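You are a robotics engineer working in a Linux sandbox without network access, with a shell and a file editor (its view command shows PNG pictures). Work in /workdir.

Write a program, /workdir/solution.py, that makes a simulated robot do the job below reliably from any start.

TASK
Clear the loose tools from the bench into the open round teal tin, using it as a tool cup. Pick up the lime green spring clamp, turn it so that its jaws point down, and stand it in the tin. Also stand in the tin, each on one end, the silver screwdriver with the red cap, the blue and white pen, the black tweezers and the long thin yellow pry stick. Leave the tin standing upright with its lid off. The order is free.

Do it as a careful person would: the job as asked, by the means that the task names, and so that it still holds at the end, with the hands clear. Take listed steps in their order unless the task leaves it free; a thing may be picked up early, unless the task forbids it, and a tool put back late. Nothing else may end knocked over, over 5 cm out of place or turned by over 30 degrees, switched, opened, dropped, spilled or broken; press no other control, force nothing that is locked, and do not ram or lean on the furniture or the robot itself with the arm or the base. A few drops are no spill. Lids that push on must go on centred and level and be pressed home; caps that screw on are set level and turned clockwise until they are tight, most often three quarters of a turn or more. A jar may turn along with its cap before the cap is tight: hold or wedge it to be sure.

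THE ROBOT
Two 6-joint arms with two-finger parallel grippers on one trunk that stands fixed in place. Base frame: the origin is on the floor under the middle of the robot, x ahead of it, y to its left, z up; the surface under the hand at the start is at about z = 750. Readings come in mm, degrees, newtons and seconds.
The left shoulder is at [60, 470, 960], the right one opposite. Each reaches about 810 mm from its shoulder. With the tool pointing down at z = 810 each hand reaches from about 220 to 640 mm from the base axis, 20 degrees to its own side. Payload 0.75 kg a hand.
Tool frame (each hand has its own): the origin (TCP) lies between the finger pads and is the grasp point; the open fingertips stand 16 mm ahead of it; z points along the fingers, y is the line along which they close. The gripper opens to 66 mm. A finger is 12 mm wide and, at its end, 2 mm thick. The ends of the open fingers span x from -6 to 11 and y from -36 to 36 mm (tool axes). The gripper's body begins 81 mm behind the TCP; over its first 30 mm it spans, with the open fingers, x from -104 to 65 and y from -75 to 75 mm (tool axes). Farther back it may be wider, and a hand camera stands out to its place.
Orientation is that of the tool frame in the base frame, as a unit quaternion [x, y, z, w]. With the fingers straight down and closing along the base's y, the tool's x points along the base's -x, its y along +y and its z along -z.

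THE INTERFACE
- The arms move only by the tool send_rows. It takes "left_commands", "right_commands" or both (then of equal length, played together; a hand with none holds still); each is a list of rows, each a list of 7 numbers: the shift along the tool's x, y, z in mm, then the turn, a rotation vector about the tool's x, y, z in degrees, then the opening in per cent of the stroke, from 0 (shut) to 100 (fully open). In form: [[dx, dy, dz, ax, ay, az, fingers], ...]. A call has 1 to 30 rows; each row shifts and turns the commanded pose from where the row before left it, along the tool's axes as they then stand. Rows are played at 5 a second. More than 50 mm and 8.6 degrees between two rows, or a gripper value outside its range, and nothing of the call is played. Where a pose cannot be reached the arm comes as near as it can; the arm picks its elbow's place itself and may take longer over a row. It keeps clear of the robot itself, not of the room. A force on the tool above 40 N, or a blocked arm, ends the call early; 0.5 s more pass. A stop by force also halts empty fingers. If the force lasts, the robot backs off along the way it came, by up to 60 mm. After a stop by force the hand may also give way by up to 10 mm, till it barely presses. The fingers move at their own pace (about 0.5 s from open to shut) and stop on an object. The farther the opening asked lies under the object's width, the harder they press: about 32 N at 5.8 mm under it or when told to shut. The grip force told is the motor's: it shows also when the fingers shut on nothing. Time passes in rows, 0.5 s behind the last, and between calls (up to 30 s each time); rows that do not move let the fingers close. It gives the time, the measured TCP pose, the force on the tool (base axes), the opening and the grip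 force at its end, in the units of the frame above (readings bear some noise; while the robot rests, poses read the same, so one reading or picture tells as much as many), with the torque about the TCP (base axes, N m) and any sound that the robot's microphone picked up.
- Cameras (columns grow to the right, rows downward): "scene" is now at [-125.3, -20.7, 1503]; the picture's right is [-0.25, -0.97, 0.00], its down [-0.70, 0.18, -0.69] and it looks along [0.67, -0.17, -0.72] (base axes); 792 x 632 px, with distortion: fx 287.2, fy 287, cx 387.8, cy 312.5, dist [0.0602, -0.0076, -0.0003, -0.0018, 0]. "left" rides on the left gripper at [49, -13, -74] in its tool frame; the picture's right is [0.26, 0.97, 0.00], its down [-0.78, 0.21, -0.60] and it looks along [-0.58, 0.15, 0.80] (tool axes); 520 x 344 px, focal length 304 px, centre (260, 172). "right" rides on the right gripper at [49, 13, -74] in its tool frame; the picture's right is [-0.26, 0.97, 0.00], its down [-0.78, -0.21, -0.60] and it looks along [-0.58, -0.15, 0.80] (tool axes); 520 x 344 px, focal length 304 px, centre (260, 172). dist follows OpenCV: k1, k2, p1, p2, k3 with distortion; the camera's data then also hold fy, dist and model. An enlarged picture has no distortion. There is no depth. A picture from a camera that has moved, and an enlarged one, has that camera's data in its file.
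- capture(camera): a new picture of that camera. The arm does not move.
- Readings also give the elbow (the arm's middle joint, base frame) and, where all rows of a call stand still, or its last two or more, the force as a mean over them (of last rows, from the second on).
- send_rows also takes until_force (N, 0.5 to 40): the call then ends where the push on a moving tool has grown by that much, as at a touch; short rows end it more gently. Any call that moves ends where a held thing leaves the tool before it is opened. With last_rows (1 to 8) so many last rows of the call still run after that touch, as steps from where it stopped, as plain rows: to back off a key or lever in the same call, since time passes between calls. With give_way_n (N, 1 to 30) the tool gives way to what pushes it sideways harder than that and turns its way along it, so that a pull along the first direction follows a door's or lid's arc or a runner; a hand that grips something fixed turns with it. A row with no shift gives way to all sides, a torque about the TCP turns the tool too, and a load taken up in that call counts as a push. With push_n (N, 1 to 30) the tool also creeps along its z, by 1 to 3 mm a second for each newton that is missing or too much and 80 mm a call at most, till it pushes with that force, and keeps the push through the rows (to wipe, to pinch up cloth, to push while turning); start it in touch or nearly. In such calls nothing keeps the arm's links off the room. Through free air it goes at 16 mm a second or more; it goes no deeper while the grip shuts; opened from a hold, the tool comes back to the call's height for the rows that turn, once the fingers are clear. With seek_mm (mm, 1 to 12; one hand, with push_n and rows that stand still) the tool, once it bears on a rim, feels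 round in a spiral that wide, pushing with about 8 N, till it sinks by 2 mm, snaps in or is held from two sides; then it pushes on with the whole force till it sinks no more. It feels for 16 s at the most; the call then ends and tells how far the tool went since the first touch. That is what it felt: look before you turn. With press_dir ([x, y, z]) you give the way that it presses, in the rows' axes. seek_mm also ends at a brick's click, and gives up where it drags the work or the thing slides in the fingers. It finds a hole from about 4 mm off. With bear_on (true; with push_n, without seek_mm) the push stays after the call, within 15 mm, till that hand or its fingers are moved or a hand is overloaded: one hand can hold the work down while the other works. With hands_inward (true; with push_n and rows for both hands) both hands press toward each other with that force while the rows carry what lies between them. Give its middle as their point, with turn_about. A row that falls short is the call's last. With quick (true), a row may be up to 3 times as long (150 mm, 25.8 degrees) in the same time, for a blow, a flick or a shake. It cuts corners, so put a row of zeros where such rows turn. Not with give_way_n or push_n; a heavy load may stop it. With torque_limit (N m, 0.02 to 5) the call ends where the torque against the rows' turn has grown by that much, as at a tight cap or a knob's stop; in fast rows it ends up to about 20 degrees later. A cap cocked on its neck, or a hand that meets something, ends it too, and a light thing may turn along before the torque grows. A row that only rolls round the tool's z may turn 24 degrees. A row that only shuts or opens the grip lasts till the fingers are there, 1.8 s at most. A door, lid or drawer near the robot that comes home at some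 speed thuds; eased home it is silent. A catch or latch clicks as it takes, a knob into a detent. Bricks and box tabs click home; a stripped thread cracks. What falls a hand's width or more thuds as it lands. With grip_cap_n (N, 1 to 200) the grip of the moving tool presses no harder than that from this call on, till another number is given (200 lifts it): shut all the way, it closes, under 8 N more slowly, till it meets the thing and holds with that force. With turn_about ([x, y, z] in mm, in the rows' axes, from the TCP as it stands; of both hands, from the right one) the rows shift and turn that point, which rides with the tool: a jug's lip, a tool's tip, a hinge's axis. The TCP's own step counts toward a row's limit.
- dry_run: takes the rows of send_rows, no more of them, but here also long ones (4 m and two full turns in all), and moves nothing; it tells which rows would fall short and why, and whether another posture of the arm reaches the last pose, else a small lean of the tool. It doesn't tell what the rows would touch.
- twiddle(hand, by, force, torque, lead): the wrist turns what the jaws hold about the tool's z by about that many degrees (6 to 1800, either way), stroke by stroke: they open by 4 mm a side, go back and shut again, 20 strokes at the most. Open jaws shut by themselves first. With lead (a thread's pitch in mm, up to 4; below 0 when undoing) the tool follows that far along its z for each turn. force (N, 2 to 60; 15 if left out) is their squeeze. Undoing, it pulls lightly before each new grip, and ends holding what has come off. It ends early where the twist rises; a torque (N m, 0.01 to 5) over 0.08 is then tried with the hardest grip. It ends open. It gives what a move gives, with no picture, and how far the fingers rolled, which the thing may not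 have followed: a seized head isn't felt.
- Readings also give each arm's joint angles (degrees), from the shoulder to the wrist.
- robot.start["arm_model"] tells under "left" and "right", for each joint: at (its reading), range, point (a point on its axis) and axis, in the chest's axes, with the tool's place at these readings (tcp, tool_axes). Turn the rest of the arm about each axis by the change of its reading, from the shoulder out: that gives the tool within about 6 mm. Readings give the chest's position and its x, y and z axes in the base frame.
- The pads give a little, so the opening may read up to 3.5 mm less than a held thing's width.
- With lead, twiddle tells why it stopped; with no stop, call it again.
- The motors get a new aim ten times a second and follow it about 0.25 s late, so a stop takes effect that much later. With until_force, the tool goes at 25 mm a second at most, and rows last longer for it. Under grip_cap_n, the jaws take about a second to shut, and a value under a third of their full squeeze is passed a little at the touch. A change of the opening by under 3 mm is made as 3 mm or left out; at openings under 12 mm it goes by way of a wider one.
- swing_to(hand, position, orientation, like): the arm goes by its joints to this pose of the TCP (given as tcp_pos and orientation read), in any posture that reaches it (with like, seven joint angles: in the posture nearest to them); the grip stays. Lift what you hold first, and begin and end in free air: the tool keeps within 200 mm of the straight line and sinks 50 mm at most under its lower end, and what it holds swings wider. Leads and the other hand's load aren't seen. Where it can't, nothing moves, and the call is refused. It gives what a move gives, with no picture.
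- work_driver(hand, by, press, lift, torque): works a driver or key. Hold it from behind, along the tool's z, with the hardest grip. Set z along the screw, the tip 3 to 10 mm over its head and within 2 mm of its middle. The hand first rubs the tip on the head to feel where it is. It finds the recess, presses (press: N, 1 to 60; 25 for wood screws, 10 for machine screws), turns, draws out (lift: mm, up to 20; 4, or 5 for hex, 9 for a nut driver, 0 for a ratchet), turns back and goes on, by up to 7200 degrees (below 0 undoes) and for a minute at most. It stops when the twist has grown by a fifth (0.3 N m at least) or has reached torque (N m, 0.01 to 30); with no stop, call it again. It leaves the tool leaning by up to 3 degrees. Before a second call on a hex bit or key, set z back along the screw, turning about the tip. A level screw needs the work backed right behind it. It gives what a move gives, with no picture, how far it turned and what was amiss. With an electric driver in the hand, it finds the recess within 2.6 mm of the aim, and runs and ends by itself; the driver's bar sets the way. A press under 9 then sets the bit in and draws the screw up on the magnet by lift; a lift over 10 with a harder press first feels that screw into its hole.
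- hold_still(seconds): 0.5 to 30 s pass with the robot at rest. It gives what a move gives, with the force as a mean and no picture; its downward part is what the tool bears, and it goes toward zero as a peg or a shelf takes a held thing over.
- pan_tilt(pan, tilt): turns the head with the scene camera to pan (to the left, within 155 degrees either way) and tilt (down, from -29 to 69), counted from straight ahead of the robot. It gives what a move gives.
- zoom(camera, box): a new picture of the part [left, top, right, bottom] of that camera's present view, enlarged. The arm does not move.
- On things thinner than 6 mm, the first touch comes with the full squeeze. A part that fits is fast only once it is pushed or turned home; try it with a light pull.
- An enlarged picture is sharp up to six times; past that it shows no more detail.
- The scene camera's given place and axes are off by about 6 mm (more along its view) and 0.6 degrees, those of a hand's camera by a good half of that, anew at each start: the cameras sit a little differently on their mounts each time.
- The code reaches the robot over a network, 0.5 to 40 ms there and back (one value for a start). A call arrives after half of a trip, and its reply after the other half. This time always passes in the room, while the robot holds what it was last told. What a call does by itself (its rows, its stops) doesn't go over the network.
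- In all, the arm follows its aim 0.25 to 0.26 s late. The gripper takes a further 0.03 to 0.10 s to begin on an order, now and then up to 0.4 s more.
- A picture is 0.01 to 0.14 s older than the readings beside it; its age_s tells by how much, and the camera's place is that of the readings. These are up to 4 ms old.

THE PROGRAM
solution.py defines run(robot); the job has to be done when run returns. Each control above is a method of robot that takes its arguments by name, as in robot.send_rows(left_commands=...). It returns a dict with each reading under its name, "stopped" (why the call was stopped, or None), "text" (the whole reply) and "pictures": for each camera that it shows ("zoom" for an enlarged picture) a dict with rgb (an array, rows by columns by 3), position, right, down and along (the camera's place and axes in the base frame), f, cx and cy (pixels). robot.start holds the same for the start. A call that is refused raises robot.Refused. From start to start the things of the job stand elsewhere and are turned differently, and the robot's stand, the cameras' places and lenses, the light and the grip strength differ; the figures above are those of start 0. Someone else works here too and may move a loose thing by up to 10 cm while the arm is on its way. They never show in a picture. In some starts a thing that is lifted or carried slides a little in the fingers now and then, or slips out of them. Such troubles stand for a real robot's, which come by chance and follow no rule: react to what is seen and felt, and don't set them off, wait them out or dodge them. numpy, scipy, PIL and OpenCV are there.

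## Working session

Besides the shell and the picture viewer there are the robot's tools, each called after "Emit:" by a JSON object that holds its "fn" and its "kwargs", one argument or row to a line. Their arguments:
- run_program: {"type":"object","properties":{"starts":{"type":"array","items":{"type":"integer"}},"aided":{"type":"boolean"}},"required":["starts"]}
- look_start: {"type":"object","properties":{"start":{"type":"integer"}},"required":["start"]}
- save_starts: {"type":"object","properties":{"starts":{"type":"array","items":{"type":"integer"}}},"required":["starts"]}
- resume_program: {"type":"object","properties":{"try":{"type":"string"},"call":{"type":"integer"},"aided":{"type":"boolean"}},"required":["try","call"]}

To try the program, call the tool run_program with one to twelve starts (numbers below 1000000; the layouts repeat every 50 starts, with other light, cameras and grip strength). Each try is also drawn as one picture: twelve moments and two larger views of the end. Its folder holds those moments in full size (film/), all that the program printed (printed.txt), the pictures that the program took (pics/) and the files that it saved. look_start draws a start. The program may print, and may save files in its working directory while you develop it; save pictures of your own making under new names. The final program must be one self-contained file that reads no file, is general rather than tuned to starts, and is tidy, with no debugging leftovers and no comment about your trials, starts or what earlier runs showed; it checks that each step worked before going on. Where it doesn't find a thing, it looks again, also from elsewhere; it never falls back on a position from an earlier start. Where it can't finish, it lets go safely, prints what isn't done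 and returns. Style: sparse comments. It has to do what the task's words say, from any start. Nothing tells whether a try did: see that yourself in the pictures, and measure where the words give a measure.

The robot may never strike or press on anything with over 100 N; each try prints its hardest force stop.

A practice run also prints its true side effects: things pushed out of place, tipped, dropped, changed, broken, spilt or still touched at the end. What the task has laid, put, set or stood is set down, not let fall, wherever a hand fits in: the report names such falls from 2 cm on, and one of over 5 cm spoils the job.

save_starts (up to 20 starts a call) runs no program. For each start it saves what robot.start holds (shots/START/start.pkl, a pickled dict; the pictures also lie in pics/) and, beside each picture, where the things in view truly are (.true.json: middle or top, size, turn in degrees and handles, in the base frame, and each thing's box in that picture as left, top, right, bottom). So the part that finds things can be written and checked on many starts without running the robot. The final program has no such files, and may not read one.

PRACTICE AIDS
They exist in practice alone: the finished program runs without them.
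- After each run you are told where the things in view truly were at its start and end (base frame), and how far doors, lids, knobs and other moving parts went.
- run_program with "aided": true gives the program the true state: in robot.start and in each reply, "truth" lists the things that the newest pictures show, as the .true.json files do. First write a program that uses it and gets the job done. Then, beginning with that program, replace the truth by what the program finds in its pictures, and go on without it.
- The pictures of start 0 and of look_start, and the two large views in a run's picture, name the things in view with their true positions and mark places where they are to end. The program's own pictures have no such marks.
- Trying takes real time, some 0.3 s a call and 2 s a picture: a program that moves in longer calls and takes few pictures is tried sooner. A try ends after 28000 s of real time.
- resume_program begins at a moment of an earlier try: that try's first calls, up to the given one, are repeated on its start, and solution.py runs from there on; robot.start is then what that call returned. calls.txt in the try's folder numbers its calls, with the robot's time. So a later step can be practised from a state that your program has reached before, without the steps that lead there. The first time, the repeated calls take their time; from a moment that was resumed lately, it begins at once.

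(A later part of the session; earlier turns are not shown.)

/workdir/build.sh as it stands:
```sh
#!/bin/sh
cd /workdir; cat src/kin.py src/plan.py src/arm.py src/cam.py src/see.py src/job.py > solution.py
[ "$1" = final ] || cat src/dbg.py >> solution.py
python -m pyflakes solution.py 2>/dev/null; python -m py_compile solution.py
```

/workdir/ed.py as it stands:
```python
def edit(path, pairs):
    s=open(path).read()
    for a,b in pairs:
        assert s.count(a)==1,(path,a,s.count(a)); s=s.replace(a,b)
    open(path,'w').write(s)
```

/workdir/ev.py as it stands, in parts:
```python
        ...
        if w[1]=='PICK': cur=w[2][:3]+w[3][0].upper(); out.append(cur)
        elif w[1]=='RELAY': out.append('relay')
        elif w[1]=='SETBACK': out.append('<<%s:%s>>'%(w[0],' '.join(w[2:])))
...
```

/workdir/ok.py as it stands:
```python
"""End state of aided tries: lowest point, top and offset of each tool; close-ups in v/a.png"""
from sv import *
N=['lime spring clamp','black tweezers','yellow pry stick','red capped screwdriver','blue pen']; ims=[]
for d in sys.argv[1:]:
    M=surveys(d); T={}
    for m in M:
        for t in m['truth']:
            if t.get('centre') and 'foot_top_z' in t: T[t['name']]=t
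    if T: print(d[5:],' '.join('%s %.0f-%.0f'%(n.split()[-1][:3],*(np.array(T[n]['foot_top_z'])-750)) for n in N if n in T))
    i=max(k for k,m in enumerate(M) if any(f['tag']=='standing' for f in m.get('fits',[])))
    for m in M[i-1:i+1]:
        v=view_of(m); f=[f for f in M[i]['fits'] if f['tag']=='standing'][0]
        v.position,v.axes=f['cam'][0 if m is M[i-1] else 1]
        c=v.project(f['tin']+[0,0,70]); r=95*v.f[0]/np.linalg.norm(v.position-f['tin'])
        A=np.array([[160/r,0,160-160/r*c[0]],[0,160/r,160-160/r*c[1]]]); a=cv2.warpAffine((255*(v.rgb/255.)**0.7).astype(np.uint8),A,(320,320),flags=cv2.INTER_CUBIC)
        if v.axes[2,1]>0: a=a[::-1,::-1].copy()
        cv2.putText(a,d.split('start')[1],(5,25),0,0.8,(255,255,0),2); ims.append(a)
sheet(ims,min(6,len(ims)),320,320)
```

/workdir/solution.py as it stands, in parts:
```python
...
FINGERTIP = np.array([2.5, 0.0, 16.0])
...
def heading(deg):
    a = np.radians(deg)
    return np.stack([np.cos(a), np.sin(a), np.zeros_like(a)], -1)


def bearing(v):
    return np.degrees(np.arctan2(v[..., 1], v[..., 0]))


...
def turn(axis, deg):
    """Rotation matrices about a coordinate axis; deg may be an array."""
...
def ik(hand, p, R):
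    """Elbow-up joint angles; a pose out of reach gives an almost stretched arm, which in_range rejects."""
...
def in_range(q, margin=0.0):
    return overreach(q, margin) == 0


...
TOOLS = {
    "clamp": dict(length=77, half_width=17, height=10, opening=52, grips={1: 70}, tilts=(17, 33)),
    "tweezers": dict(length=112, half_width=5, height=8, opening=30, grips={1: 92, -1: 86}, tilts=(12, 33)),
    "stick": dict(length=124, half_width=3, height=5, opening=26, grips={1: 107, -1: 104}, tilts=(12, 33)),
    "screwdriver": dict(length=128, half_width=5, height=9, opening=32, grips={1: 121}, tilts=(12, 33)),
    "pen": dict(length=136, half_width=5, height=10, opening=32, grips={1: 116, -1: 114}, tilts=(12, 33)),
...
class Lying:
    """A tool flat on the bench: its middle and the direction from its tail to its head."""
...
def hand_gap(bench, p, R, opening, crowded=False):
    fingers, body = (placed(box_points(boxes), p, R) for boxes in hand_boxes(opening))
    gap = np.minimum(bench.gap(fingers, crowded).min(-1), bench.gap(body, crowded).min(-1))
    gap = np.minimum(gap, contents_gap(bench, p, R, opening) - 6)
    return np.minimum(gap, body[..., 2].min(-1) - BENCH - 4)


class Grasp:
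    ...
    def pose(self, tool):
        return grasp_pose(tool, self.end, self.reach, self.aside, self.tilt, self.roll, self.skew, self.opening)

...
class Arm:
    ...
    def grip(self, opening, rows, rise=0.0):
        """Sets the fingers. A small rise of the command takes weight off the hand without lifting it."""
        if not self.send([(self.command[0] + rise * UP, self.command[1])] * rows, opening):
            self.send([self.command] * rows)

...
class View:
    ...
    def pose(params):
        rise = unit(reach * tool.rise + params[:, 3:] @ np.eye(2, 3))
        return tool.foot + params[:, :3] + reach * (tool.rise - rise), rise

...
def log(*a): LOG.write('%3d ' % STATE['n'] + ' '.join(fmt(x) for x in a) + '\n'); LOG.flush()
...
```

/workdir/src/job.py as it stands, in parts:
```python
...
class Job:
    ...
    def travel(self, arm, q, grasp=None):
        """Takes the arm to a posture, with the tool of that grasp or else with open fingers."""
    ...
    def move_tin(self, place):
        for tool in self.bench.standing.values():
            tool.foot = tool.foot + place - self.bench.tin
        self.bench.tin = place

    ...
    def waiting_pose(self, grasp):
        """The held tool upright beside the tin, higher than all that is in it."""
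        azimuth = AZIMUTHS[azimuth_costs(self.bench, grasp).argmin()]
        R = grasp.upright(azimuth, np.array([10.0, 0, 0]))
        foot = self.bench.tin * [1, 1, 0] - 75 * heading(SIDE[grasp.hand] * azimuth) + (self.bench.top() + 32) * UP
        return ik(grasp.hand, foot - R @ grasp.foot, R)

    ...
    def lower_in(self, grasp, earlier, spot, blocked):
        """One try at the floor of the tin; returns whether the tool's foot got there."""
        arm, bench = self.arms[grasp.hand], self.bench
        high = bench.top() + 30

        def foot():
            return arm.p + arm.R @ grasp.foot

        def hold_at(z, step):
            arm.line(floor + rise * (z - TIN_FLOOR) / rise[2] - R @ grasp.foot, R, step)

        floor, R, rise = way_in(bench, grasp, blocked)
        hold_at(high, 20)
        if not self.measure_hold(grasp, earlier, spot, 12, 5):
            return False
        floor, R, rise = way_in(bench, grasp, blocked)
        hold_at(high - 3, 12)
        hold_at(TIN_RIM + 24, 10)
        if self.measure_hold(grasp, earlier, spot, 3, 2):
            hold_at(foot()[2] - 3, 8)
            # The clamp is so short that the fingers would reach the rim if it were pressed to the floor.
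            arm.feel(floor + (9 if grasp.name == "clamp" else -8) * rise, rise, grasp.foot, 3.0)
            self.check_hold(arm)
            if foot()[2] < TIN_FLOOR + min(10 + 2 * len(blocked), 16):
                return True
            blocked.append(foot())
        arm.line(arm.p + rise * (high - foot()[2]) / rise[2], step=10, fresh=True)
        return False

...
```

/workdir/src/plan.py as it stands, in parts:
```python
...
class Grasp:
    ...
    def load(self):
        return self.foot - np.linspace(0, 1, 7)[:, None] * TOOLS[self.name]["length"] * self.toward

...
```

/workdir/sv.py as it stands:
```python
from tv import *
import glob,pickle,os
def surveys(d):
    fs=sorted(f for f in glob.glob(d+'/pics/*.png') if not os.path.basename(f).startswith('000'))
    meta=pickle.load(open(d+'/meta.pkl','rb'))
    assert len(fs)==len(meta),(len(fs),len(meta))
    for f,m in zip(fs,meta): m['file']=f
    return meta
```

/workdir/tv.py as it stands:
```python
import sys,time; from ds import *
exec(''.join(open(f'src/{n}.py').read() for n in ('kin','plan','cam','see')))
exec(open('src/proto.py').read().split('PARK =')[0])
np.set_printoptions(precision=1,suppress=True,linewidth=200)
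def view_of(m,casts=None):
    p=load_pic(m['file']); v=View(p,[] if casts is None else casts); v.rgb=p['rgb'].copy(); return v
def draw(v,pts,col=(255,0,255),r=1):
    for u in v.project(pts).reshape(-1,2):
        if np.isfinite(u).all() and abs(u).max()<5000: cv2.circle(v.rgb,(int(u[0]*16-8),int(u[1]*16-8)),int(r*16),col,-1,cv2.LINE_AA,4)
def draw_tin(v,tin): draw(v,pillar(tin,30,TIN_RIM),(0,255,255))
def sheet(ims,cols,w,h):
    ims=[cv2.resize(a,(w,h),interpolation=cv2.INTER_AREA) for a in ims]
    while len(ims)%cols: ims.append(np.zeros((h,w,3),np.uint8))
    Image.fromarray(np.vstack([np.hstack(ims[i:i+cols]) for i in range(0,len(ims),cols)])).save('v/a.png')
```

```bash
cd /workdir && python - <<'E'
import pickle,numpy as np
from sv import *
np.set_printoptions(precision=2)
R=pickle.load(open('v/tints.pkl','rb')); ims=[]
for cam in R:
    r=np.array(R[cam]); o=r[np.argsort(-r[:,5])]; print(cam,o[:4,[0,5,8]].tolist(),o[-2:,[0,5]].tolist())
    for s in o[:2,0]: ims.append(pickle.load(open('shots/%d/start.pkl'%s,'rb'))['pictures'][cam]['rgb'])
sheet(ims,3,600,440)
E
```

```text
scene [[16.0, 5.414402961730957, 0.05658843178621659], [162.0, 5.384075164794922, 0.061533052039381156], [160.0, 5.301892280578613, 0.024791027362229896], [157.0, 5.258504867553711, 0.01923707006776627]] [[153.0, 4.844919204711914], [202.0, 4.793720245361328]]
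right [[167.0, 5.296703338623047, 0.031210867620751342], [217.0, 5.285380840301514, 0.019370527728085868], [218.0, 5.262465000152588, 0.021349508050089446], [154.0, 5.244591236114502, 0.037421735241502684]] [[161.0, 4.767775058746338], [15.0, 4.525183200836182]]
left [[11.0, 5.54290771484375, 0.3785275044722719], [160.0, 5.242316246032715, 0.01104092128801431], [165.0, 5.20362663269043, 0.029103309481216456], [218.0, 5.118829727172852, 0.02013640429338104]] [[152.0, 4.721837043762207], [10.0, 4.713868141174316]]
```

View /workdir/v/a.png

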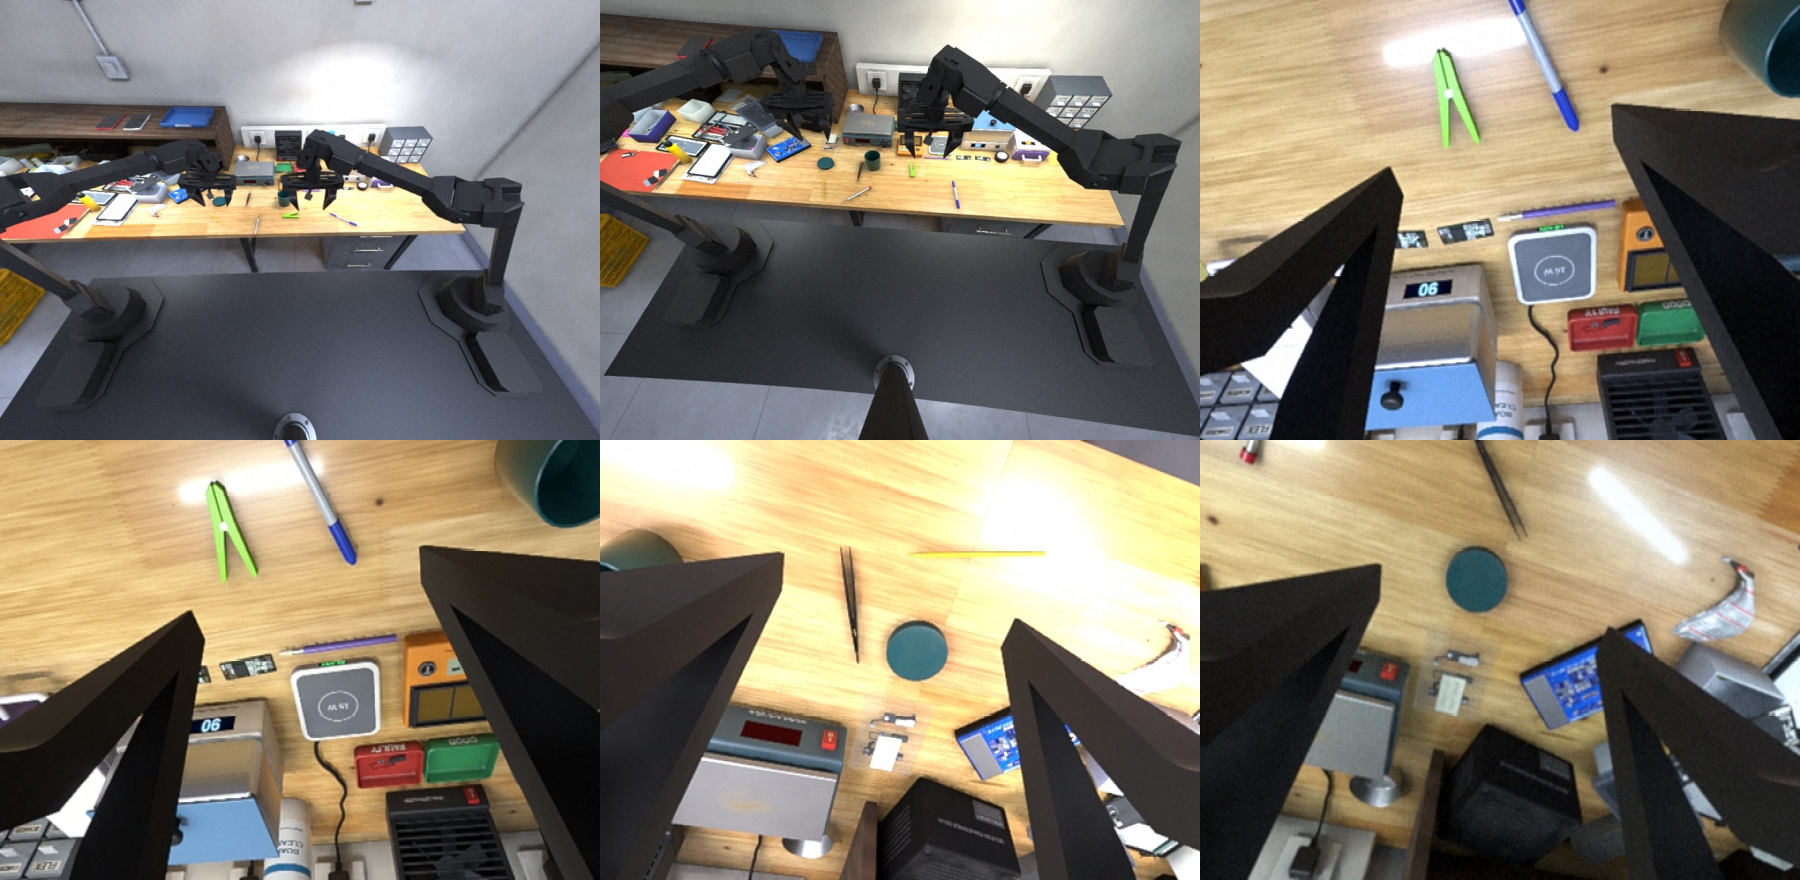

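```bash
cd /workdir && grep -v "near\|lifted\|lay " runs/031_start104/log.txt | sed 's/SURVEY.*tin \[/SURVEY tin [/' | cut -c1-130 | sed -n '8,70p'; awk '$1>=8 && $1<=24' runs/031_start108/trace.txt; python ok.py runs/031_start10[0-24-9]
```

```text
 28 TEXT left_mean force: [3.53, -0.1, -0.49]
 28 TEXT right_mean force: [6.42, 6.95, 7.78]
 31   felt True [0.7 0.2 -0.3] astray [-2.8 2.9] force [-24.7 -9.7 13.8]
 44   felt True [-0.3 -1.8 -12.8] astray [-0.7 -1.2] force [-14.7 -14.8 10.1]
 51 SURVEY tin [548.0 59.3 750.0] cla[409.7 -99.1 -73.6] pen[420.2 -253.1 43.8] twe[583.1 217.2 159.7] sti[379.7 343.0 -134.9] scr
 51 PICK clamp left [1.0 70.0 22.3 0.0 0.0 0.2] aside 0 fix [-13.6 -5.7]
 66   felt True [-1.4 3.1 -18.0] astray [0.0 0.7] force [-12.7 19.1 11.0]
 73   felt True [0.8 -1.0 -0.3] astray [2.6 0.2] force [-9.7 16.8 15.7]
 75 TEXT heard: thud
 81   align 0.86 tin 0.90 [548.2 59.5] [2.1 -1.8 3.2] [-6.6 -14.3 4.0]
 81   way [0.7 -2.9] lean 0@0 az -76
 84   held 0.60 [-9.8 -3.8 5.8] 7.1 deg tin 0.85
 84   way [0.7 -2.9] lean 0@0 az -74
 88   held 0.57 [0.8 -1.2 0.2] 0.6 deg tin 0.82
111   felt False [0.2 -1.0 -69.5] astray [-0.5 -0.4] force [-13.3 8.6 6.9]
111   DOWN [0.2 -3.4 8.8]
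118   align 0.74 tin 0.73 [547.9 59.5] [0.2 -2.0 4.9] [-3.6 -8.8 9.4]
118     in clamp 0.91 [-4.4 -4.8 6.8] lean 15@-64
123 SURVEY tin [549.7 58.3 750.0] scr[405.3 110.4 171.7] pen[421.6 -254.0 43.8] twe[584.2 216.6 159.7] sti[381.1 342.4 -135.0]
123 PICK tweezers left [-1.0 86.0 19.0 0.0 12.0 1.0] aside 0 fix [-12.3 -6.3]
136   felt True [-0.4 0.3 -13.1] astray [0.7 0.0] force [2.6 -1.8 11.4]
141   felt True [-0.1 -0.7 0.0] astray [2.3 4.5] force [-2.7 5.3 15.0]
148   align 0.74 tin 0.73 [549.3 58.9] [0.0 -2.8 3.8] [-4.3 -10.7 10.4]
148     in clamp 0.91 [-3.6 -6.0 4.9] lean 14@-57
148   way [-5.0 10.0] lean 10@0 az -63
151   held 0.52 [-11.8 -1.7 -5.4] 4.4 deg tin 0.65
151   way [-5.0 10.0] lean 10@0 az -62
155   held 0.54 [1.7 -2.0 0.0] 1.2 deg tin 0.64
183   felt True [-11.8 1.2 -76.2] astray [1.1 -0.9] force [3.8 -1.3 7.7]
183   DOWN [-3.7 9.1 0.9]
189   align 0.71 tin 0.68 [549.4 58.3] [0.6 -4.3 5.9] [-4.7 -11.8 4.3]
189     in clamp 0.89 [-6.8 -1.9 8.0] lean 18@-60
189     in tweezers 0.15 [1.3 10.4 -2.6] lean 16@17
194 SURVEY tin [549.6 57.7 750.0] scr[405.2 110.0 171.7] pen[421.4 -254.4 43.7] sti[380.8 341.9 -134.9]
194 PICK stick left [1.0 107.0 19.0 0.0 0.0 0.2] aside 0 fix [-12.4 -6.7]
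212   felt True [3.6 0.6 -18.3] astray [1.4 -0.2] force [-6.8 1.7 10.6]
217   felt True [0.5 -0.2 -0.3] astray [2.3 -0.9] force [-1.8 2.3 15.4]
224   align 0.71 tin 0.69 [549.3 58.6] [0.4 -3.7 4.8] [-5.2 -12.6 7.0]
224     in clamp 0.94 [-3.9 -4.9 6.2] lean 14@-61
224     in tweezers 0.18 [8.7 10.6 -0.9] lean 10@25
224   way [-17.5 5.0] lean 10@0 az -72
227   held 0.64 [-7.2 -12.0 2.7] 6.1 deg tin 0.67
227   way [-7.5 7.5] lean 10@60 az -63
231   held 0.61 [3.2 -4.8 3.7] 1.2 deg tin 0.66
260   felt True [-4.6 -13.0 -81.9] astray [2.4 -1.8] force [-11.3 7.2 10.3]
260   DOWN [-5.1 5.8 0.3]
266   align 0.68 tin 0.63 [549.5 58.9] [0.2 -3.7 5.5] [-3.8 -9.2 6.6]
266     in clamp 0.90 [-6.3 -4.2 6.1] lean 14@-49
266     in tweezers 0.18 [9.1 5.6 0.0] lean 11@40
266     in stick 0.51 [-2.9 1.8 9.7] lean 20@87
271 SURVEY tin [551.5 58.4 750.0] pen[424.2 -254.0 43.8] scr[407.8 110.2 171.5]
271 RELAY to [400.0 105.0] 60.00
271 PICK screwdriver left [-1.0 64.0 0.0 0.0 0.0 0.0] aside 0 fix [-9.5 -6.4]
286   felt True [0.1 3.8 -18.0] astray [-0.6 0.8] force [-8.8 9.4 10.1]
291   felt True [0.2 0.0 -0.1] astray [-0.7 -0.2] force [-11.5 10.3 14.1]
305   felt True [-0.1 1.8 -13.6] astray [-0.1 0.6] force [-12.7 12.0 8.7]
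312 SURVEY tin [551.7 57.9 750.0] scr[395.4 109.1 65.5] pen[423.7 -254.0 43.0]
312 PICK screwdriver left [1.0 121.0 19.0 0.0 0.0 0.2] aside 0 fix [-9.3 -7.0]
328   felt True [-1.1 1.6 -20.1] astray [0.4 -0.3] force [-15.3 24.6 12.2]
334   felt True [0.5 -0.3 -0.3] astray [2.2 -1.4] force [7.6 -15.4 13.3]
341   align 0.69 tin 0.63 [552.6 58.5] [0.4 -3.9 4.9] [-4.1 -9.8 5.2]
341     in clamp 0.89 [-8.1 -5.1 7.8] lean 15@-55
341     in tweezers 0.20 [3.6 1.6 7.2] lean 7@-42
  9 r line<pick      p [595.5 -163.9 788.9] cmd-p [2.2 7.2 22.0] F [23.8 12.3 -3.6] w 40.0/40 g 0 q [ 29  59  47   2  63 169]
 10 r line<pick      p [595.4 -168.6 772.4] cmd-p [-2.0 2.8 -0.7] F [1.2 1.9 5.6] w 40.0/40 g 0 q [ 29  60  47   2  62 169]
 12 r line<feel      p [595.1 -170.1 766.5] cmd-p [-2.4 2.3 -1.6] F [-9.4 -4.4 7.7] w 40.0/40 g 0 q [ 29  61  47   2  61 169]
 13 r feel<pick      p [595.3 -170.0 766.5] cmd-p [-1.8 4.2 -3.6] F [-26.3 -13.3 8.5] w 40.2/40 g 0 q [ 29  61  47   2  61 169]
 14 r feel<pick      p [596.6 -169.1 766.3] cmd-p [-2.4 5.2 -5.4] F [-28.0 -16.1 11.1] w 40.2/40 g 1 q [ 29  61  46   2  62 169]
 15 r feel<pick      p [597.5 -168.6 766.5] cmd-p [-3.3 6.2 -7.6] F [-28.2 -17.2 13.5] w 40.2/40 g 0 q [ 29  61  46   2  62 169]
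 16 r grip<pick      p [597.5 -168.6 766.5] cmd-p [-3.3 6.2 -4.6] F [-22.6 -14.3 10.6] w 40.2/40 g 0 q [ 29  61  46   2  62 169]
 17 r grip<pick      p [595.4 -165.5 766.1] cmd-p [-1.2 3.1 -4.2] F [-11.9 -7.2 10.4] w 26.2/26 g 1 q [ 29  61  46   2  62 169]
 18 r line<feel      p [595.7 -165.3 766.2] cmd-p [-2.9 1.5 -8.5] F [-15.8 -8.5 12.6] w 26.2/26 g 1 q [ 29  62  45   2  63 169]
 19 r feel<pick      p [595.8 -165.2 766.1] cmd-p [-2.5 1.2 -10.4] F [-25.7 -13.7 14.7] w 26.2/26 g 1 q [ 29  62  45   2  63 169]
 20 r feel<pick      p [595.9 -165.2 766.1] cmd-p [-2.2 0.9 -12.4] F [-19.7 -8.7 15.4] w 26.5/26 g 1 q [ 29  62  45   2  63 169]
 21 r feel<pick      p [596.7 -164.9 766.0] cmd-p [-2.6 0.4 -14.3] F [-14.6 -8.5 0.9] w 26.2/26 g 0 q [ 29  62  45   2  63 169]
 22 r grip<pick      p [596.6 -165.2 766.1] cmd-p [0.1 0.3 2.9] F [-5.6 -3.1 -0.9] w 26.2/26 g 0 q [ 29  62  45   2  63 169]
 23 r grip<pick      p [596.0 -164.9 766.7] cmd-p [0.7 0.0 2.3] F [-7.2 -5.2 0.1] w 21.3/0 g 33 q [ 29  62  45   2  63 168]
 24 r line<pick      p [595.8 -165.1 817.6] cmd-p [5.1 2.2 23.3] F [-1.2 -0.9 -9.3] w 21.3/0 g 33 q [ 29  58  43   2  69 169]
```

```bash
cd /workdir && grep -v "near\|lifted\|lay " runs/031_start104/log.txt | sed 's/SURVEY.*tin \[/SURVEY tin [/' | cut -c1-130 | sed -n '71,110p'; awk '$1>=345 && $1<=382' runs/031_start104/trace.txt | cut -c1-110 | tail -22
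```

```text
341     in stick 0.51 [-3.1 1.5 8.3] lean 21@86
341   way [-17.5 10.0] lean 10@-90 az -75
344   held 0.41 [-9.2 -8.0 -3.5] 5.0 deg tin 0.66
344   way [-15.0 10.0] lean 5@-90 az -67
348   held 0.33 [1.1 -7.1 0.7] 1.2 deg tin 0.65
377   felt True [4.1 7.0 -76.4] astray [2.3 -2.2] force [3.9 -4.0 9.1]
377   DOWN [-12.7 8.0 -2.4]
383   align 0.68 tin 0.62 [552.1 58.5] [0.2 -3.1 4.3] [-3.1 -7.3 6.7]
383     in clamp 0.79 [-8.0 -3.1 5.4] lean 18@-35
383     in tweezers 0.26 [-7.3 2.3 8.1] lean 16@-20
383     in stick 0.38 [-7.6 -2.9 5.6] lean 26@72
383     in screwdriver 0.05 [-6.9 22.9 5.1] lean 35@-102
388 SURVEY tin [552.4 57.3 750.0] pen[424.8 -255.6 43.4]
388 PICK pen right [-1.0 114.0 12.0 0.0 0.0 3.2] aside 0 fix [-9.0 -8.0]
401   felt True [0.2 -3.9 -14.4] astray [-1.5 -0.7] force [-18.5 -10.8 11.1]
406   felt True [0.1 0.0 -0.1] astray [-0.3 -0.8] force [-11.5 -7.7 16.1]
413   align 0.67 tin 0.62 [551.8 56.9] [0.7 2.4 0.3] [-1.1 4.1 4.5]
413     in clamp 0.79 [-3.5 2.0 8.7] lean 16@-69
413     in tweezers 0.19 [-18.4 1.2 6.8] lean 35@-7
413     in stick 0.30 [-7.8 -2.9 7.6] lean 27@67
413     in screwdriver 0.24 [-5.8 23.3 5.5] lean 34@-108
413   way [12.5 12.5] lean 5@-75 az 76
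416   held 0.42 [-6.2 -6.1 0.3] 1.4 deg tin 0.58
416   way [10.0 15.0] lean 5@-30 az 69
420   held 0.43 [4.1 0.1 -1.5] 1.4 deg tin 0.58
447   felt True [-1.8 4.5 -73.6] astray [2.1 1.9] force [-4.1 -4.2 6.6]
447   DOWN [12.5 16.7 4.2]
454   align 0.56 tin 0.63 [563.7 64.1] [-3.3 6.4 4.4] [-3.2 13.2 -3.4]
454     in clamp 0.72 [-3.5 -2.5 -0.0] lean 17@-49
454     in tweezers 0.22 [-19.8 1.9 8.8] lean 8@-99
454     in stick 0.23 [0.5 -10.7 0.6] lean 31@65
454     in screwdriver 0.24 [-3.0 23.6 2.0] lean 35@-105
454     in pen 0.38 [-2.8 9.9 -0.1] lean 10@-34
459 SURVEY tin [564.4 63.7 750.0]
459 END t=530
360 l feel<lower_in  p [541.9 67.6 923.4] cmd-p [0.1 2.7 -10.0] F [2.5 -0.2 5.3] w 9.8/0 g 22 q [  30   35   8
361 l feel<lower_in  p [541.4 68.4 920.2] cmd-p [0.0 2.6 -9.8] F [1.0 -1.0 6.1] w 9.8/0 g 22 q [  30   35   86
362 l feel<lower_in  p [541.1 68.5 916.8] cmd-p [0.2 3.0 -9.4] F [3.1 -0.6 5.1] w 9.8/0 g 22 q [  30   35   86
363 l feel<lower_in  p [541.1 69.2 913.9] cmd-p [0.1 2.9 -9.5] F [1.1 -0.8 4.7] w 9.8/0 g 22 q [  30   36   86
364 l feel<lower_in  p [541.0 69.5 912.0] cmd-p [0.2 2.9 -10.6] F [1.8 -1.0 5.4] w 9.8/0 g 22 q [  30   36   8
365 l feel<lower_in  p [541.1 69.8 907.8] cmd-p [0.1 2.9 -9.4] F [-0.9 0.2 4.5] w 9.8/0 g 22 q [  30   36   87
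366 l feel<lower_in  p [541.1 69.9 906.3] cmd-p [0.0 3.1 -10.9] F [1.4 -1.2 6.3] w 9.8/0 g 22 q [  30   36   8
367 l feel<lower_in  p [541.2 70.0 902.7] cmd-p [-0.1 3.3 -10.2] F [1.7 -0.3 5.4] w 9.8/0 g 22 q [  30   37   
368 l feel<lower_in  p [540.8 71.2 899.7] cmd-p [0.2 2.6 -10.2] F [1.9 -1.1 4.7] w 9.8/0 g 22 q [  30   37   8
369 l feel<lower_in  p [541.2 71.1 895.9] cmd-p [-0.2 2.7 -9.4] F [-0.2 1.8 4.9] w 9.8/0 g 22 q [  30   37   8
370 l feel<lower_in  p [541.1 71.2 893.8] cmd-p [-0.1 2.9 -10.3] F [2.1 -0.6 4.9] w 9.8/0 g 22 q [  30   37   
371 l feel<lower_in  p [541.3 71.1 891.4] cmd-p [-0.5 3.2 -10.9] F [1.9 -0.8 4.9] w 9.8/0 g 22 q [  30   38   
372 l feel<lower_in  p [541.6 71.8 888.0] cmd-p [-1.0 2.9 -10.5] F [2.5 -1.3 4.4] w 9.8/0 g 22 q [  30   38   
373 l feel<lower_in  p [541.4 72.7 883.4] cmd-p [-1.3 2.1 -8.9] F [-1.1 -0.5 4.6] w 9.8/0 g 22 q [  30   39   
374 l feel<lower_in  p [541.8 72.4 883.2] cmd-p [-1.7 2.3 -11.7] F [-0.3 -0.5 6.6] w 9.8/0 g 22 q [  30   39  
375 l feel<lower_in  p [542.4 72.3 883.0] cmd-p [-2.6 2.7 -14.4] F [-0.6 -1.4 6.9] w 9.8/0 g 23 q [  30   39  
376 l feel<lower_in  p [542.6 72.2 882.7] cmd-p [-3.7 3.6 -17.1] F [1.1 -2.4 7.9] w 9.8/0 g 22 q [  30   39   
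377 l feel<lower_in  p [542.1 72.4 882.1] cmd-p [-4.2 4.4 -19.5] F [3.9 -4.0 9.1] w 9.8/0 g 22 q [  30   39   
378 l grip<stand     p [540.9 73.1 882.5] cmd-p [-3.0 3.7 -9.9] F [6.8 -6.6 3.8] w 9.8/0 g 22 q [  30   39   8
379 l grip<stand     p [538.3 75.5 876.9] cmd-p [-0.4 1.3 -4.3] F [1.6 -0.2 1.6] w 27.8/28 g 0 q [  30   39   
380 l line<stand     p [521.4 115.6 876.3] cmd-p [0.3 1.8 15.0] F [12.8 -7.6 -8.8] w 27.8/28 g 0 q [  26   34 
381 l line<stand     p [507.5 152.6 927.0] cmd-p [-2.8 1.4 12.5] F [13.9 -7.3 -7.1] w 27.8/28 g 0 q [  22   24
```

View /workdir/v/a.png

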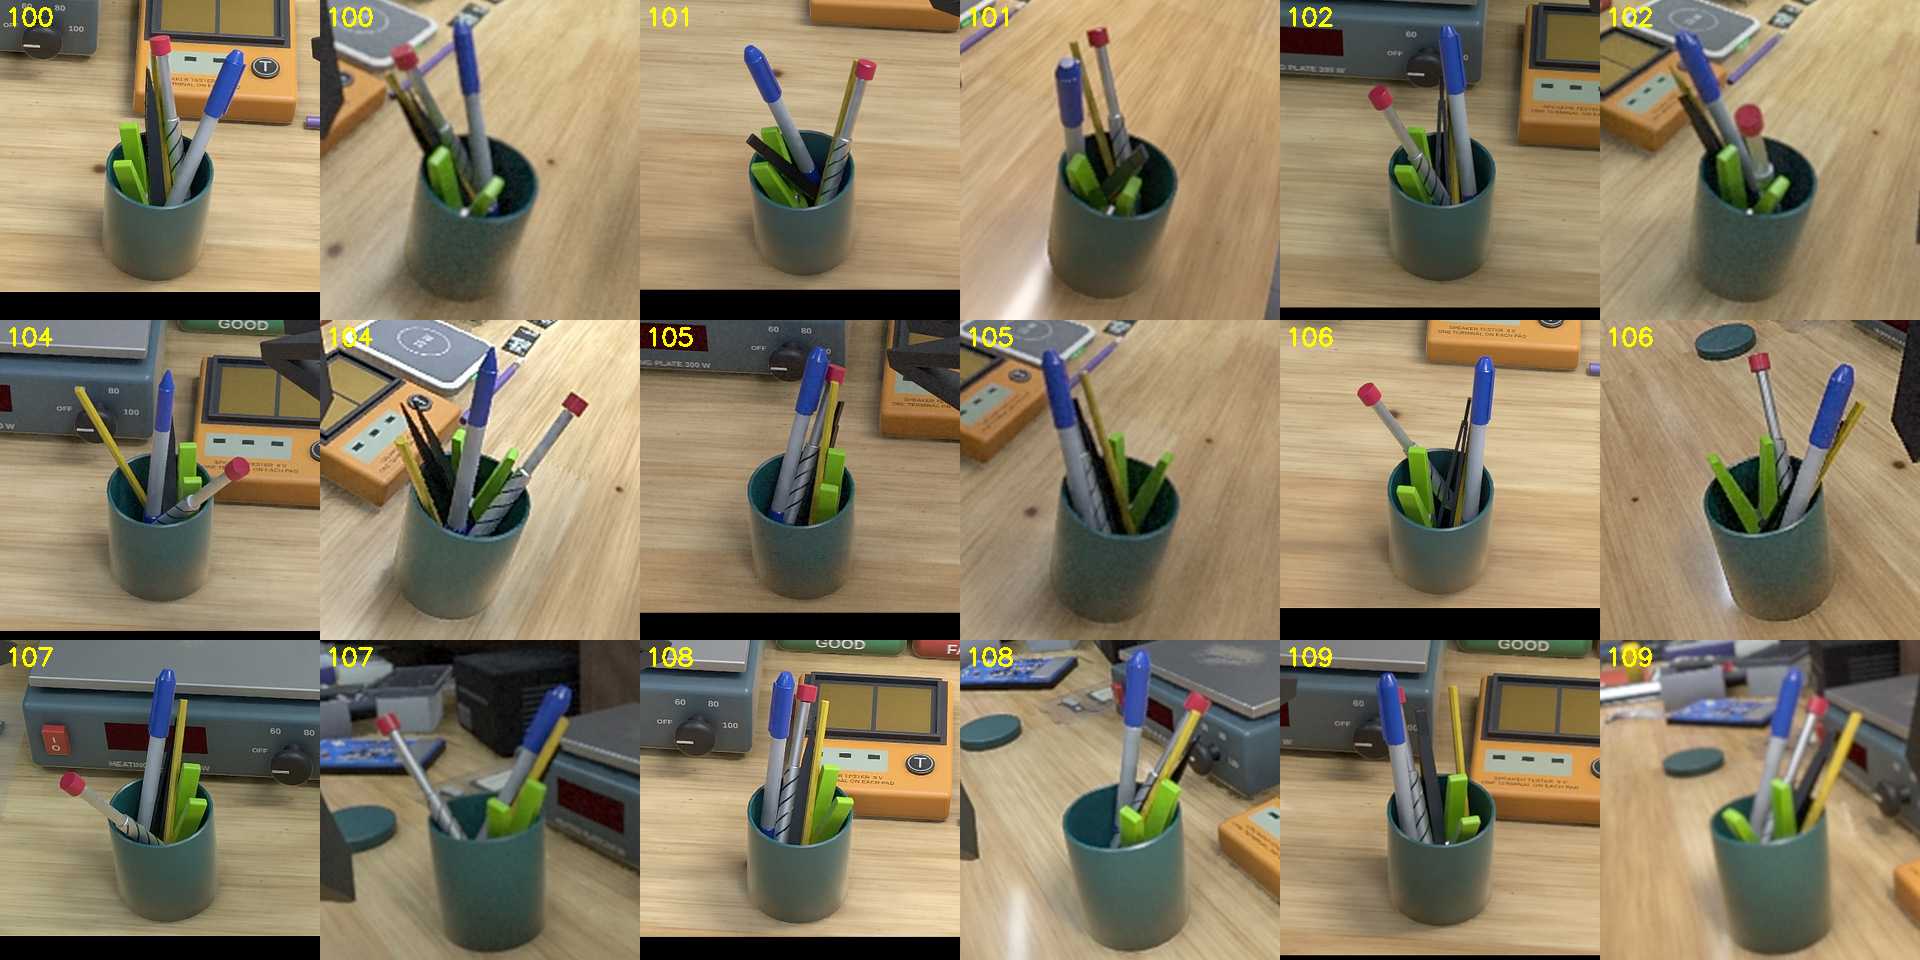

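```bash
cd /workdir && awk '$1>=421 && $1<=452' runs/031_start104/trace.txt | cut -c1-100; echo; awk '$1>=455 && $1<=473' runs/031_start107/trace.txt | cut -c1-100;  awk '$1>=425' runs/031_start107/log.txt | cut -c1-120
```

```text
421 r line<hold_at   p [576.5 58.2 950.2] cmd-p [-0.3 0.3 22.7] F [21.6 16.8 -7.2] w 7.4/0 g 22 q [ 
422 r line<feel      p [575.9 58.5 948.8] cmd-p [-0.0 0.0 -9.7] F [1.5 -0.3 5.1] w 7.4/0 g 22 q [  3
423 r feel<lower_in  p [575.9 58.7 944.4] cmd-p [0.7 -0.4 -8.3] F [0.9 -0.6 4.6] w 7.4/0 g 22 q [  3
424 r feel<lower_in  p [576.1 58.7 941.8] cmd-p [1.1 -0.4 -8.7] F [-1.8 -0.4 4.8] w 7.4/0 g 22 q [  
425 r feel<lower_in  p [576.1 58.6 935.1] cmd-p [1.6 -0.3 -5.0] F [-17.2 -13.8 5.9] w 7.4/0 g 22 q [
426 r feel<lower_in  p [577.0 59.1 931.5] cmd-p [1.3 -0.5 -4.4] F [-19.8 -14.3 6.2] w 7.4/0 g 22 q [
427 r feel<lower_in  p [577.5 59.4 929.7] cmd-p [1.1 -0.5 -5.6] F [-18.1 -14.1 6.4] w 7.4/0 g 22 q [
428 r feel<lower_in  p [577.3 59.5 926.7] cmd-p [1.4 -0.7 -5.5] F [-18.7 -14.0 6.8] w 7.4/0 g 22 q [
429 r feel<lower_in  p [577.8 59.7 925.4] cmd-p [1.0 -0.8 -7.2] F [-6.7 -4.9 5.3] w 7.4/0 g 22 q [  
430 r feel<lower_in  p [578.0 59.6 924.6] cmd-p [0.3 -0.8 -9.4] F [0.7 1.0 4.1] w 7.4/0 g 22 q [  38
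431 r feel<lower_in  p [578.0 59.7 923.9] cmd-p [-0.7 -1.1 -11.7] F [5.2 4.6 4.5] w 7.4/0 g 22 q [  
432 r feel<lower_in  p [577.0 59.8 921.1] cmd-p [-0.8 -1.5 -11.9] F [5.0 4.2 5.2] w 7.4/0 g 21 q [  
433 r feel<lower_in  p [575.9 60.1 918.8] cmd-p [-0.4 -2.3 -12.6] F [4.0 3.0 4.7] w 7.4/0 g 22 q [  
434 r feel<lower_in  p [575.3 60.4 914.3] cmd-p [-0.0 -3.1 -11.1] F [2.6 3.7 4.5] w 7.4/0 g 22 q [  
435 r feel<lower_in  p [574.7 60.0 911.0] cmd-p [0.5 -3.2 -10.8] F [4.1 4.9 5.1] w 7.4/0 g 22 q [  3
436 r feel<lower_in  p [574.8 60.0 909.8] cmd-p [0.5 -3.5 -12.6] F [-0.4 0.7 6.1] w 7.4/0 g 22 q [  
437 r feel<lower_in  p [575.0 59.9 908.8] cmd-p [0.2 -3.7 -14.5] F [-2.7 -0.7 7.8] w 7.4/0 g 22 q [ 
438 r feel<lower_in  p [575.0 59.7 908.1] cmd-p [0.0 -3.9 -16.8] F [4.4 4.5 6.6] w 7.4/0 g 22 q [  3
439 r feel<lower_in  p [574.8 58.3 898.3] cmd-p [-0.1 -2.9 -10.0] F [-0.1 1.4 3.3] w 7.4/0 g 22 q [ 
440 r feel<lower_in  p [574.6 57.7 891.7] cmd-p [-0.5 -1.3 -6.4] F [-6.9 -4.8 5.8] w 7.4/0 g 22 q [ 
441 r feel<lower_in  p [574.2 57.5 885.2] cmd-p [-0.4 0.5 -2.9] F [-17.1 -14.5 6.6] w 7.4/0 g 22 q [
442 r feel<lower_in  p [574.0 58.8 882.3] cmd-p [-0.3 1.2 -3.0] F [-18.1 -16.7 7.6] w 7.4/0 g 22 q [
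443 r feel<lower_in  p [573.5 60.2 880.5] cmd-p [0.1 1.4 -4.2] F [-17.8 -16.6 8.5] w 7.4/0 g 22 q [ 
444 r feel<lower_in  p [573.4 61.0 876.7] cmd-p [0.2 1.4 -3.4] F [-17.7 -17.0 7.4] w 7.4/0 g 22 q [ 
445 r feel<lower_in  p [574.1 62.3 876.7] cmd-p [-0.5 0.7 -6.4] F [-17.6 -17.8 9.0] w 7.4/0 g 22 q [
446 r feel<lower_in  p [574.4 62.6 876.6] cmd-p [-1.3 0.2 -9.2] F [-14.8 -15.2 9.3] w 7.4/0 g 22 q [
447 r feel<lower_in  p [574.7 62.7 876.6] cmd-p [-2.2 -0.5 -12.2] F [-4.1 -4.2 6.6] w 7.4/0 g 22 q [
448 r grip<stand     p [574.3 62.8 876.4] cmd-p [-1.8 -0.6 -2.0] F [10.0 8.6 -0.8] w 7.4/0 g 22 q [ 
449 r grip<stand     p [574.4 62.8 876.4] cmd-p [-1.9 -0.6 -2.0] F [2.2 1.6 -0.9] w 25.4/25 g 0 q [ 
450 r line<stand     p [563.1 37.0 908.5] cmd-p [2.0 -2.4 21.3] F [19.2 17.5 -8.2] w 25.4/25 g 0 q [
451 r line<stand     p [548.4 -4.8 949.3] cmd-p [-0.6 -2.1 17.0] F [17.6 12.9 -6.5] w 25.4/25 g 0 q 

455 l feel<lower_in  p [572.3 181.1 916.3] cmd-p [-0.5 3.5 -9.0] F [2.6 -0.3 5.9] w 9.3/0 g 27 q [  
456 l feel<lower_in  p [571.6 181.4 913.1] cmd-p [0.1 3.5 -8.7] F [1.7 -0.7 5.8] w 9.3/0 g 26 q [  1
457 l feel<lower_in  p [572.0 181.5 908.9] cmd-p [-0.4 3.8 -7.5] F [-0.1 0.5 4.7] w 9.3/0 g 27 q [  
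458 l feel<lower_in  p [572.2 181.5 906.8] cmd-p [-1.0 4.3 -8.3] F [0.0 -1.3 5.7] w 9.3/0 g 27 q [  
459 l feel<lower_in  p [571.6 181.8 904.5] cmd-p [-1.2 4.5 -9.0] F [2.1 -1.7 4.8] w 9.3/0 g 27 q [  
460 l feel<lower_in  p [571.6 181.9 901.1] cmd-p [-1.9 4.9 -8.5] F [2.6 0.3 4.4] w 9.3/0 g 27 q [  1
461 l feel<lower_in  p [571.2 182.0 898.3] cmd-p [-2.4 5.4 -8.7] F [2.4 -0.8 4.7] w 9.3/0 g 27 q [  
462 l feel<lower_in  p [569.4 183.0 894.9] cmd-p [-1.6 5.1 -8.2] F [3.1 -1.4 4.8] w 9.3/0 g 27 q [  
463 l feel<lower_in  p [569.3 184.8 890.4] cmd-p [-1.7 3.6 -6.7] F [2.6 -1.5 5.3] w 9.3/0 g 27 q [  
464 l feel<lower_in  p [568.9 185.0 888.6] cmd-p [-2.0 3.0 -7.9] F [2.4 -1.7 4.7] w 9.3/0 g 27 q [  
465 l feel<lower_in  p [569.4 184.8 885.9] cmd-p [-3.0 2.6 -8.1] F [1.3 -1.2 5.3] w 9.3/0 g 27 q [  
466 l feel<lower_in  p [568.7 185.1 883.7] cmd-p [-3.3 2.1 -8.9] F [3.2 0.0 4.3] w 9.3/0 g 27 q [  1
467 l feel<lower_in  p [568.2 185.5 880.8] cmd-p [-3.6 1.4 -8.9] F [2.6 -0.2 4.5] w 9.3/0 g 26 q [  
468 l feel<lower_in  p [567.5 184.8 877.3] cmd-p [-3.7 1.8 -8.4] F [2.8 1.0 4.6] w 9.3/0 g 27 q [  1
469 l feel<lower_in  p [566.6 185.0 874.5] cmd-p [-3.5 1.7 -8.5] F [3.1 -0.2 4.5] w 9.3/0 g 27 q [  
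470 l grip<stand     p [563.4 184.8 871.6] cmd-p [-0.3 1.9 4.4] F [7.1 -2.0 -3.2] w 9.3/0 g 27 q [  
471 l grip<stand     p [563.5 184.8 871.9] cmd-p [-0.4 1.9 4.1] F [5.0 -2.0 -0.6] w 27.3/27 g 0 q [ 
472 l line<stand     p [550.8 207.8 910.9] cmd-p [-0.8 0.7 13.2] F [14.0 -5.3 -8.2] w 27.3/27 g 0 q 
473 l line<stand     p [531.6 242.3 963.5] cmd-p [-1.7 0.9 10.2] F [14.3 -4.6 -5.3] w 27.3/27 g 0 q 
425   felt True [0.0 -0.2 -0.2] astray [4.0 0.4] force [1.3 3.3 13.3]
428   lifted 9.60 grip z -1.57
433   align 0.51 tin 0.57 [568.2 178.8] [-2.5 -0.9 6.0] [-4.5 -8.4 5.0]
433     in clamp 0.90 [5.0 2.8 1.8] lean 20@-74
433     in tweezers 0.11 [-7.9 9.3 -0.1] lean 18@-148
433     in stick 0.24 [-24.8 2.2 7.1] lean 44@-7
433     in screwdriver 0.17 [-1.7 -23.9 -2.9] lean 36@102
433   way [2.5 17.5] lean 10@-30 az -62
436   held 0.19 [18.2 5.7 -4.5] 2.9 deg tin 0.55
436   held 0.23 [14.6 5.0 -7.2] 6.8 deg tin 0.55
436   way [2.5 17.5] lean 10@-30 az -61
440   held 0.38 [-10.0 -2.8 -0.7] 1.6 deg tin 0.54
469   felt False [-10.8 8.3 -85.0] astray [-0.0 0.3] force [3.1 -0.2 4.5]
469   DOWN [1.2 18.5 -8.3]
475   align 0.47 tin 0.55 [567.7 177.8] [-3.5 -3.6 8.0] [-4.7 -8.6 2.3]
475     in clamp 0.91 [5.9 1.9 1.4] lean 16@-74
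475     in tweezers 0.17 [-11.0 11.6 4.6] lean 34@-15
475     in stick 0.26 [-24.2 2.6 4.1] lean 40@-8
475     in screwdriver 0.23 [-0.5 -20.3 2.9] lean 33@115
475     in pen 0.18 [-16.4 17.5 2.5] lean 34@-13
480 SURVEY t=568 tin 0.26, tin 0.54, lid 0.48, lid 0.96, cla -0.05, twe 0.19, sti -0.00, scr -1.00, pen 0.26, cla -1.00,
480 END t=568
```

```bash
cd /workdir && cat > /tmp/e.py <<'E'
from ed import edit
edit('src/job.py',[("(9 if grasp.name == \"clamp\" else -8)","(9 if grasp.name == \"clamp\" else -13)")])
E
PYTHONPATH=. python /tmp/e.py; cat > src/inject.py <<'E'

# ---- injected troubles (practice only)
_stand, _pick, _wait = Job.stand, Job.pick, Job.waiting_pose
def trouble(job, name):
    if 'troubles' not in STATE:
        rng = STATE['rng'] = np.random.default_rng(int(abs(job.robot.start['left_tcp_pos'][0]) * 10))
        STATE['troubles'] = dict(zip(TOOLS, rng.permutation(['lift', 'carry', 'moved', 'tin', 'slide'])))
        log('TROUBLES', STATE['troubles'])
    return STATE['troubles'].get(name)
def stand(job, grasp, tool):
    kind = trouble(job, tool.name); STATE['now'] = STATE['troubles'].pop(tool.name, None); rng = STATE['rng']
    if kind == 'moved':
        for _ in range(50):
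            fake = Lying(tool.name, tool.middle + rng.uniform(20, 90) * heading(rng.uniform(0, 360)), heading(bearing(tool.axis) + rng.uniform(-25, 25)))
            p, R = grasp.pose(fake)
            if in_range(ik(grasp.hand, p, R), 3) and hand_gap(job.bench, p, R, 66) > 15: break
        log('INJECT moved', fake.middle - tool.middle); tool = fake
    _stand(job, grasp, tool)
def pick(job, grasp, tool):
    _pick(job, grasp, tool); kind = STATE.get('now'); arm = job.arms[grasp.hand]; rng = STATE['rng'] if kind else None
    STATE['now'] = None
    if kind == 'lift':
        log('INJECT lift'); arm.grip(30 + arm.width, 3); arm.grip(0, 4)
    if kind == 'carry':
        log('INJECT carry'); q = job.waiting_pose(grasp); job.travel(arm, arm.q + rng.uniform(0.2, 0.7) * (q - arm.q), grasp); arm.grip(30 + arm.width, 3); arm.grip(0, 4)
    if kind == 'tin':
        d = rng.uniform(40, 95) * heading(rng.uniform(100, 260)); log('INJECT tin', d); job.move_tin(job.bench.tin + d)
    if kind == 'slide':
        a, s = rng.choice([-1, 1]) * rng.uniform(8, 18), rng.uniform(-10, 10); log('INJECT slide', a, s)
        grasp.toward = turn('y', a) @ grasp.toward; grasp.foot = FINGERTIP + turn('y', a) @ (grasp.foot - FINGERTIP) + s * grasp.toward
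Job.stand, Job.pick = stand, pick
E
./build.sh && cat src/inject.py >> solution.py && python -m py_compile solution.py; sed -i "s/        elif w\[1\]=='RELAY'/        elif w[1]=='INJECT': out.append('[[%s %s]]'%(w[0],' '.join(w[2:])))\n        elif w[1]=='RELAY'/" ev.py
```

```text
(no output)
```

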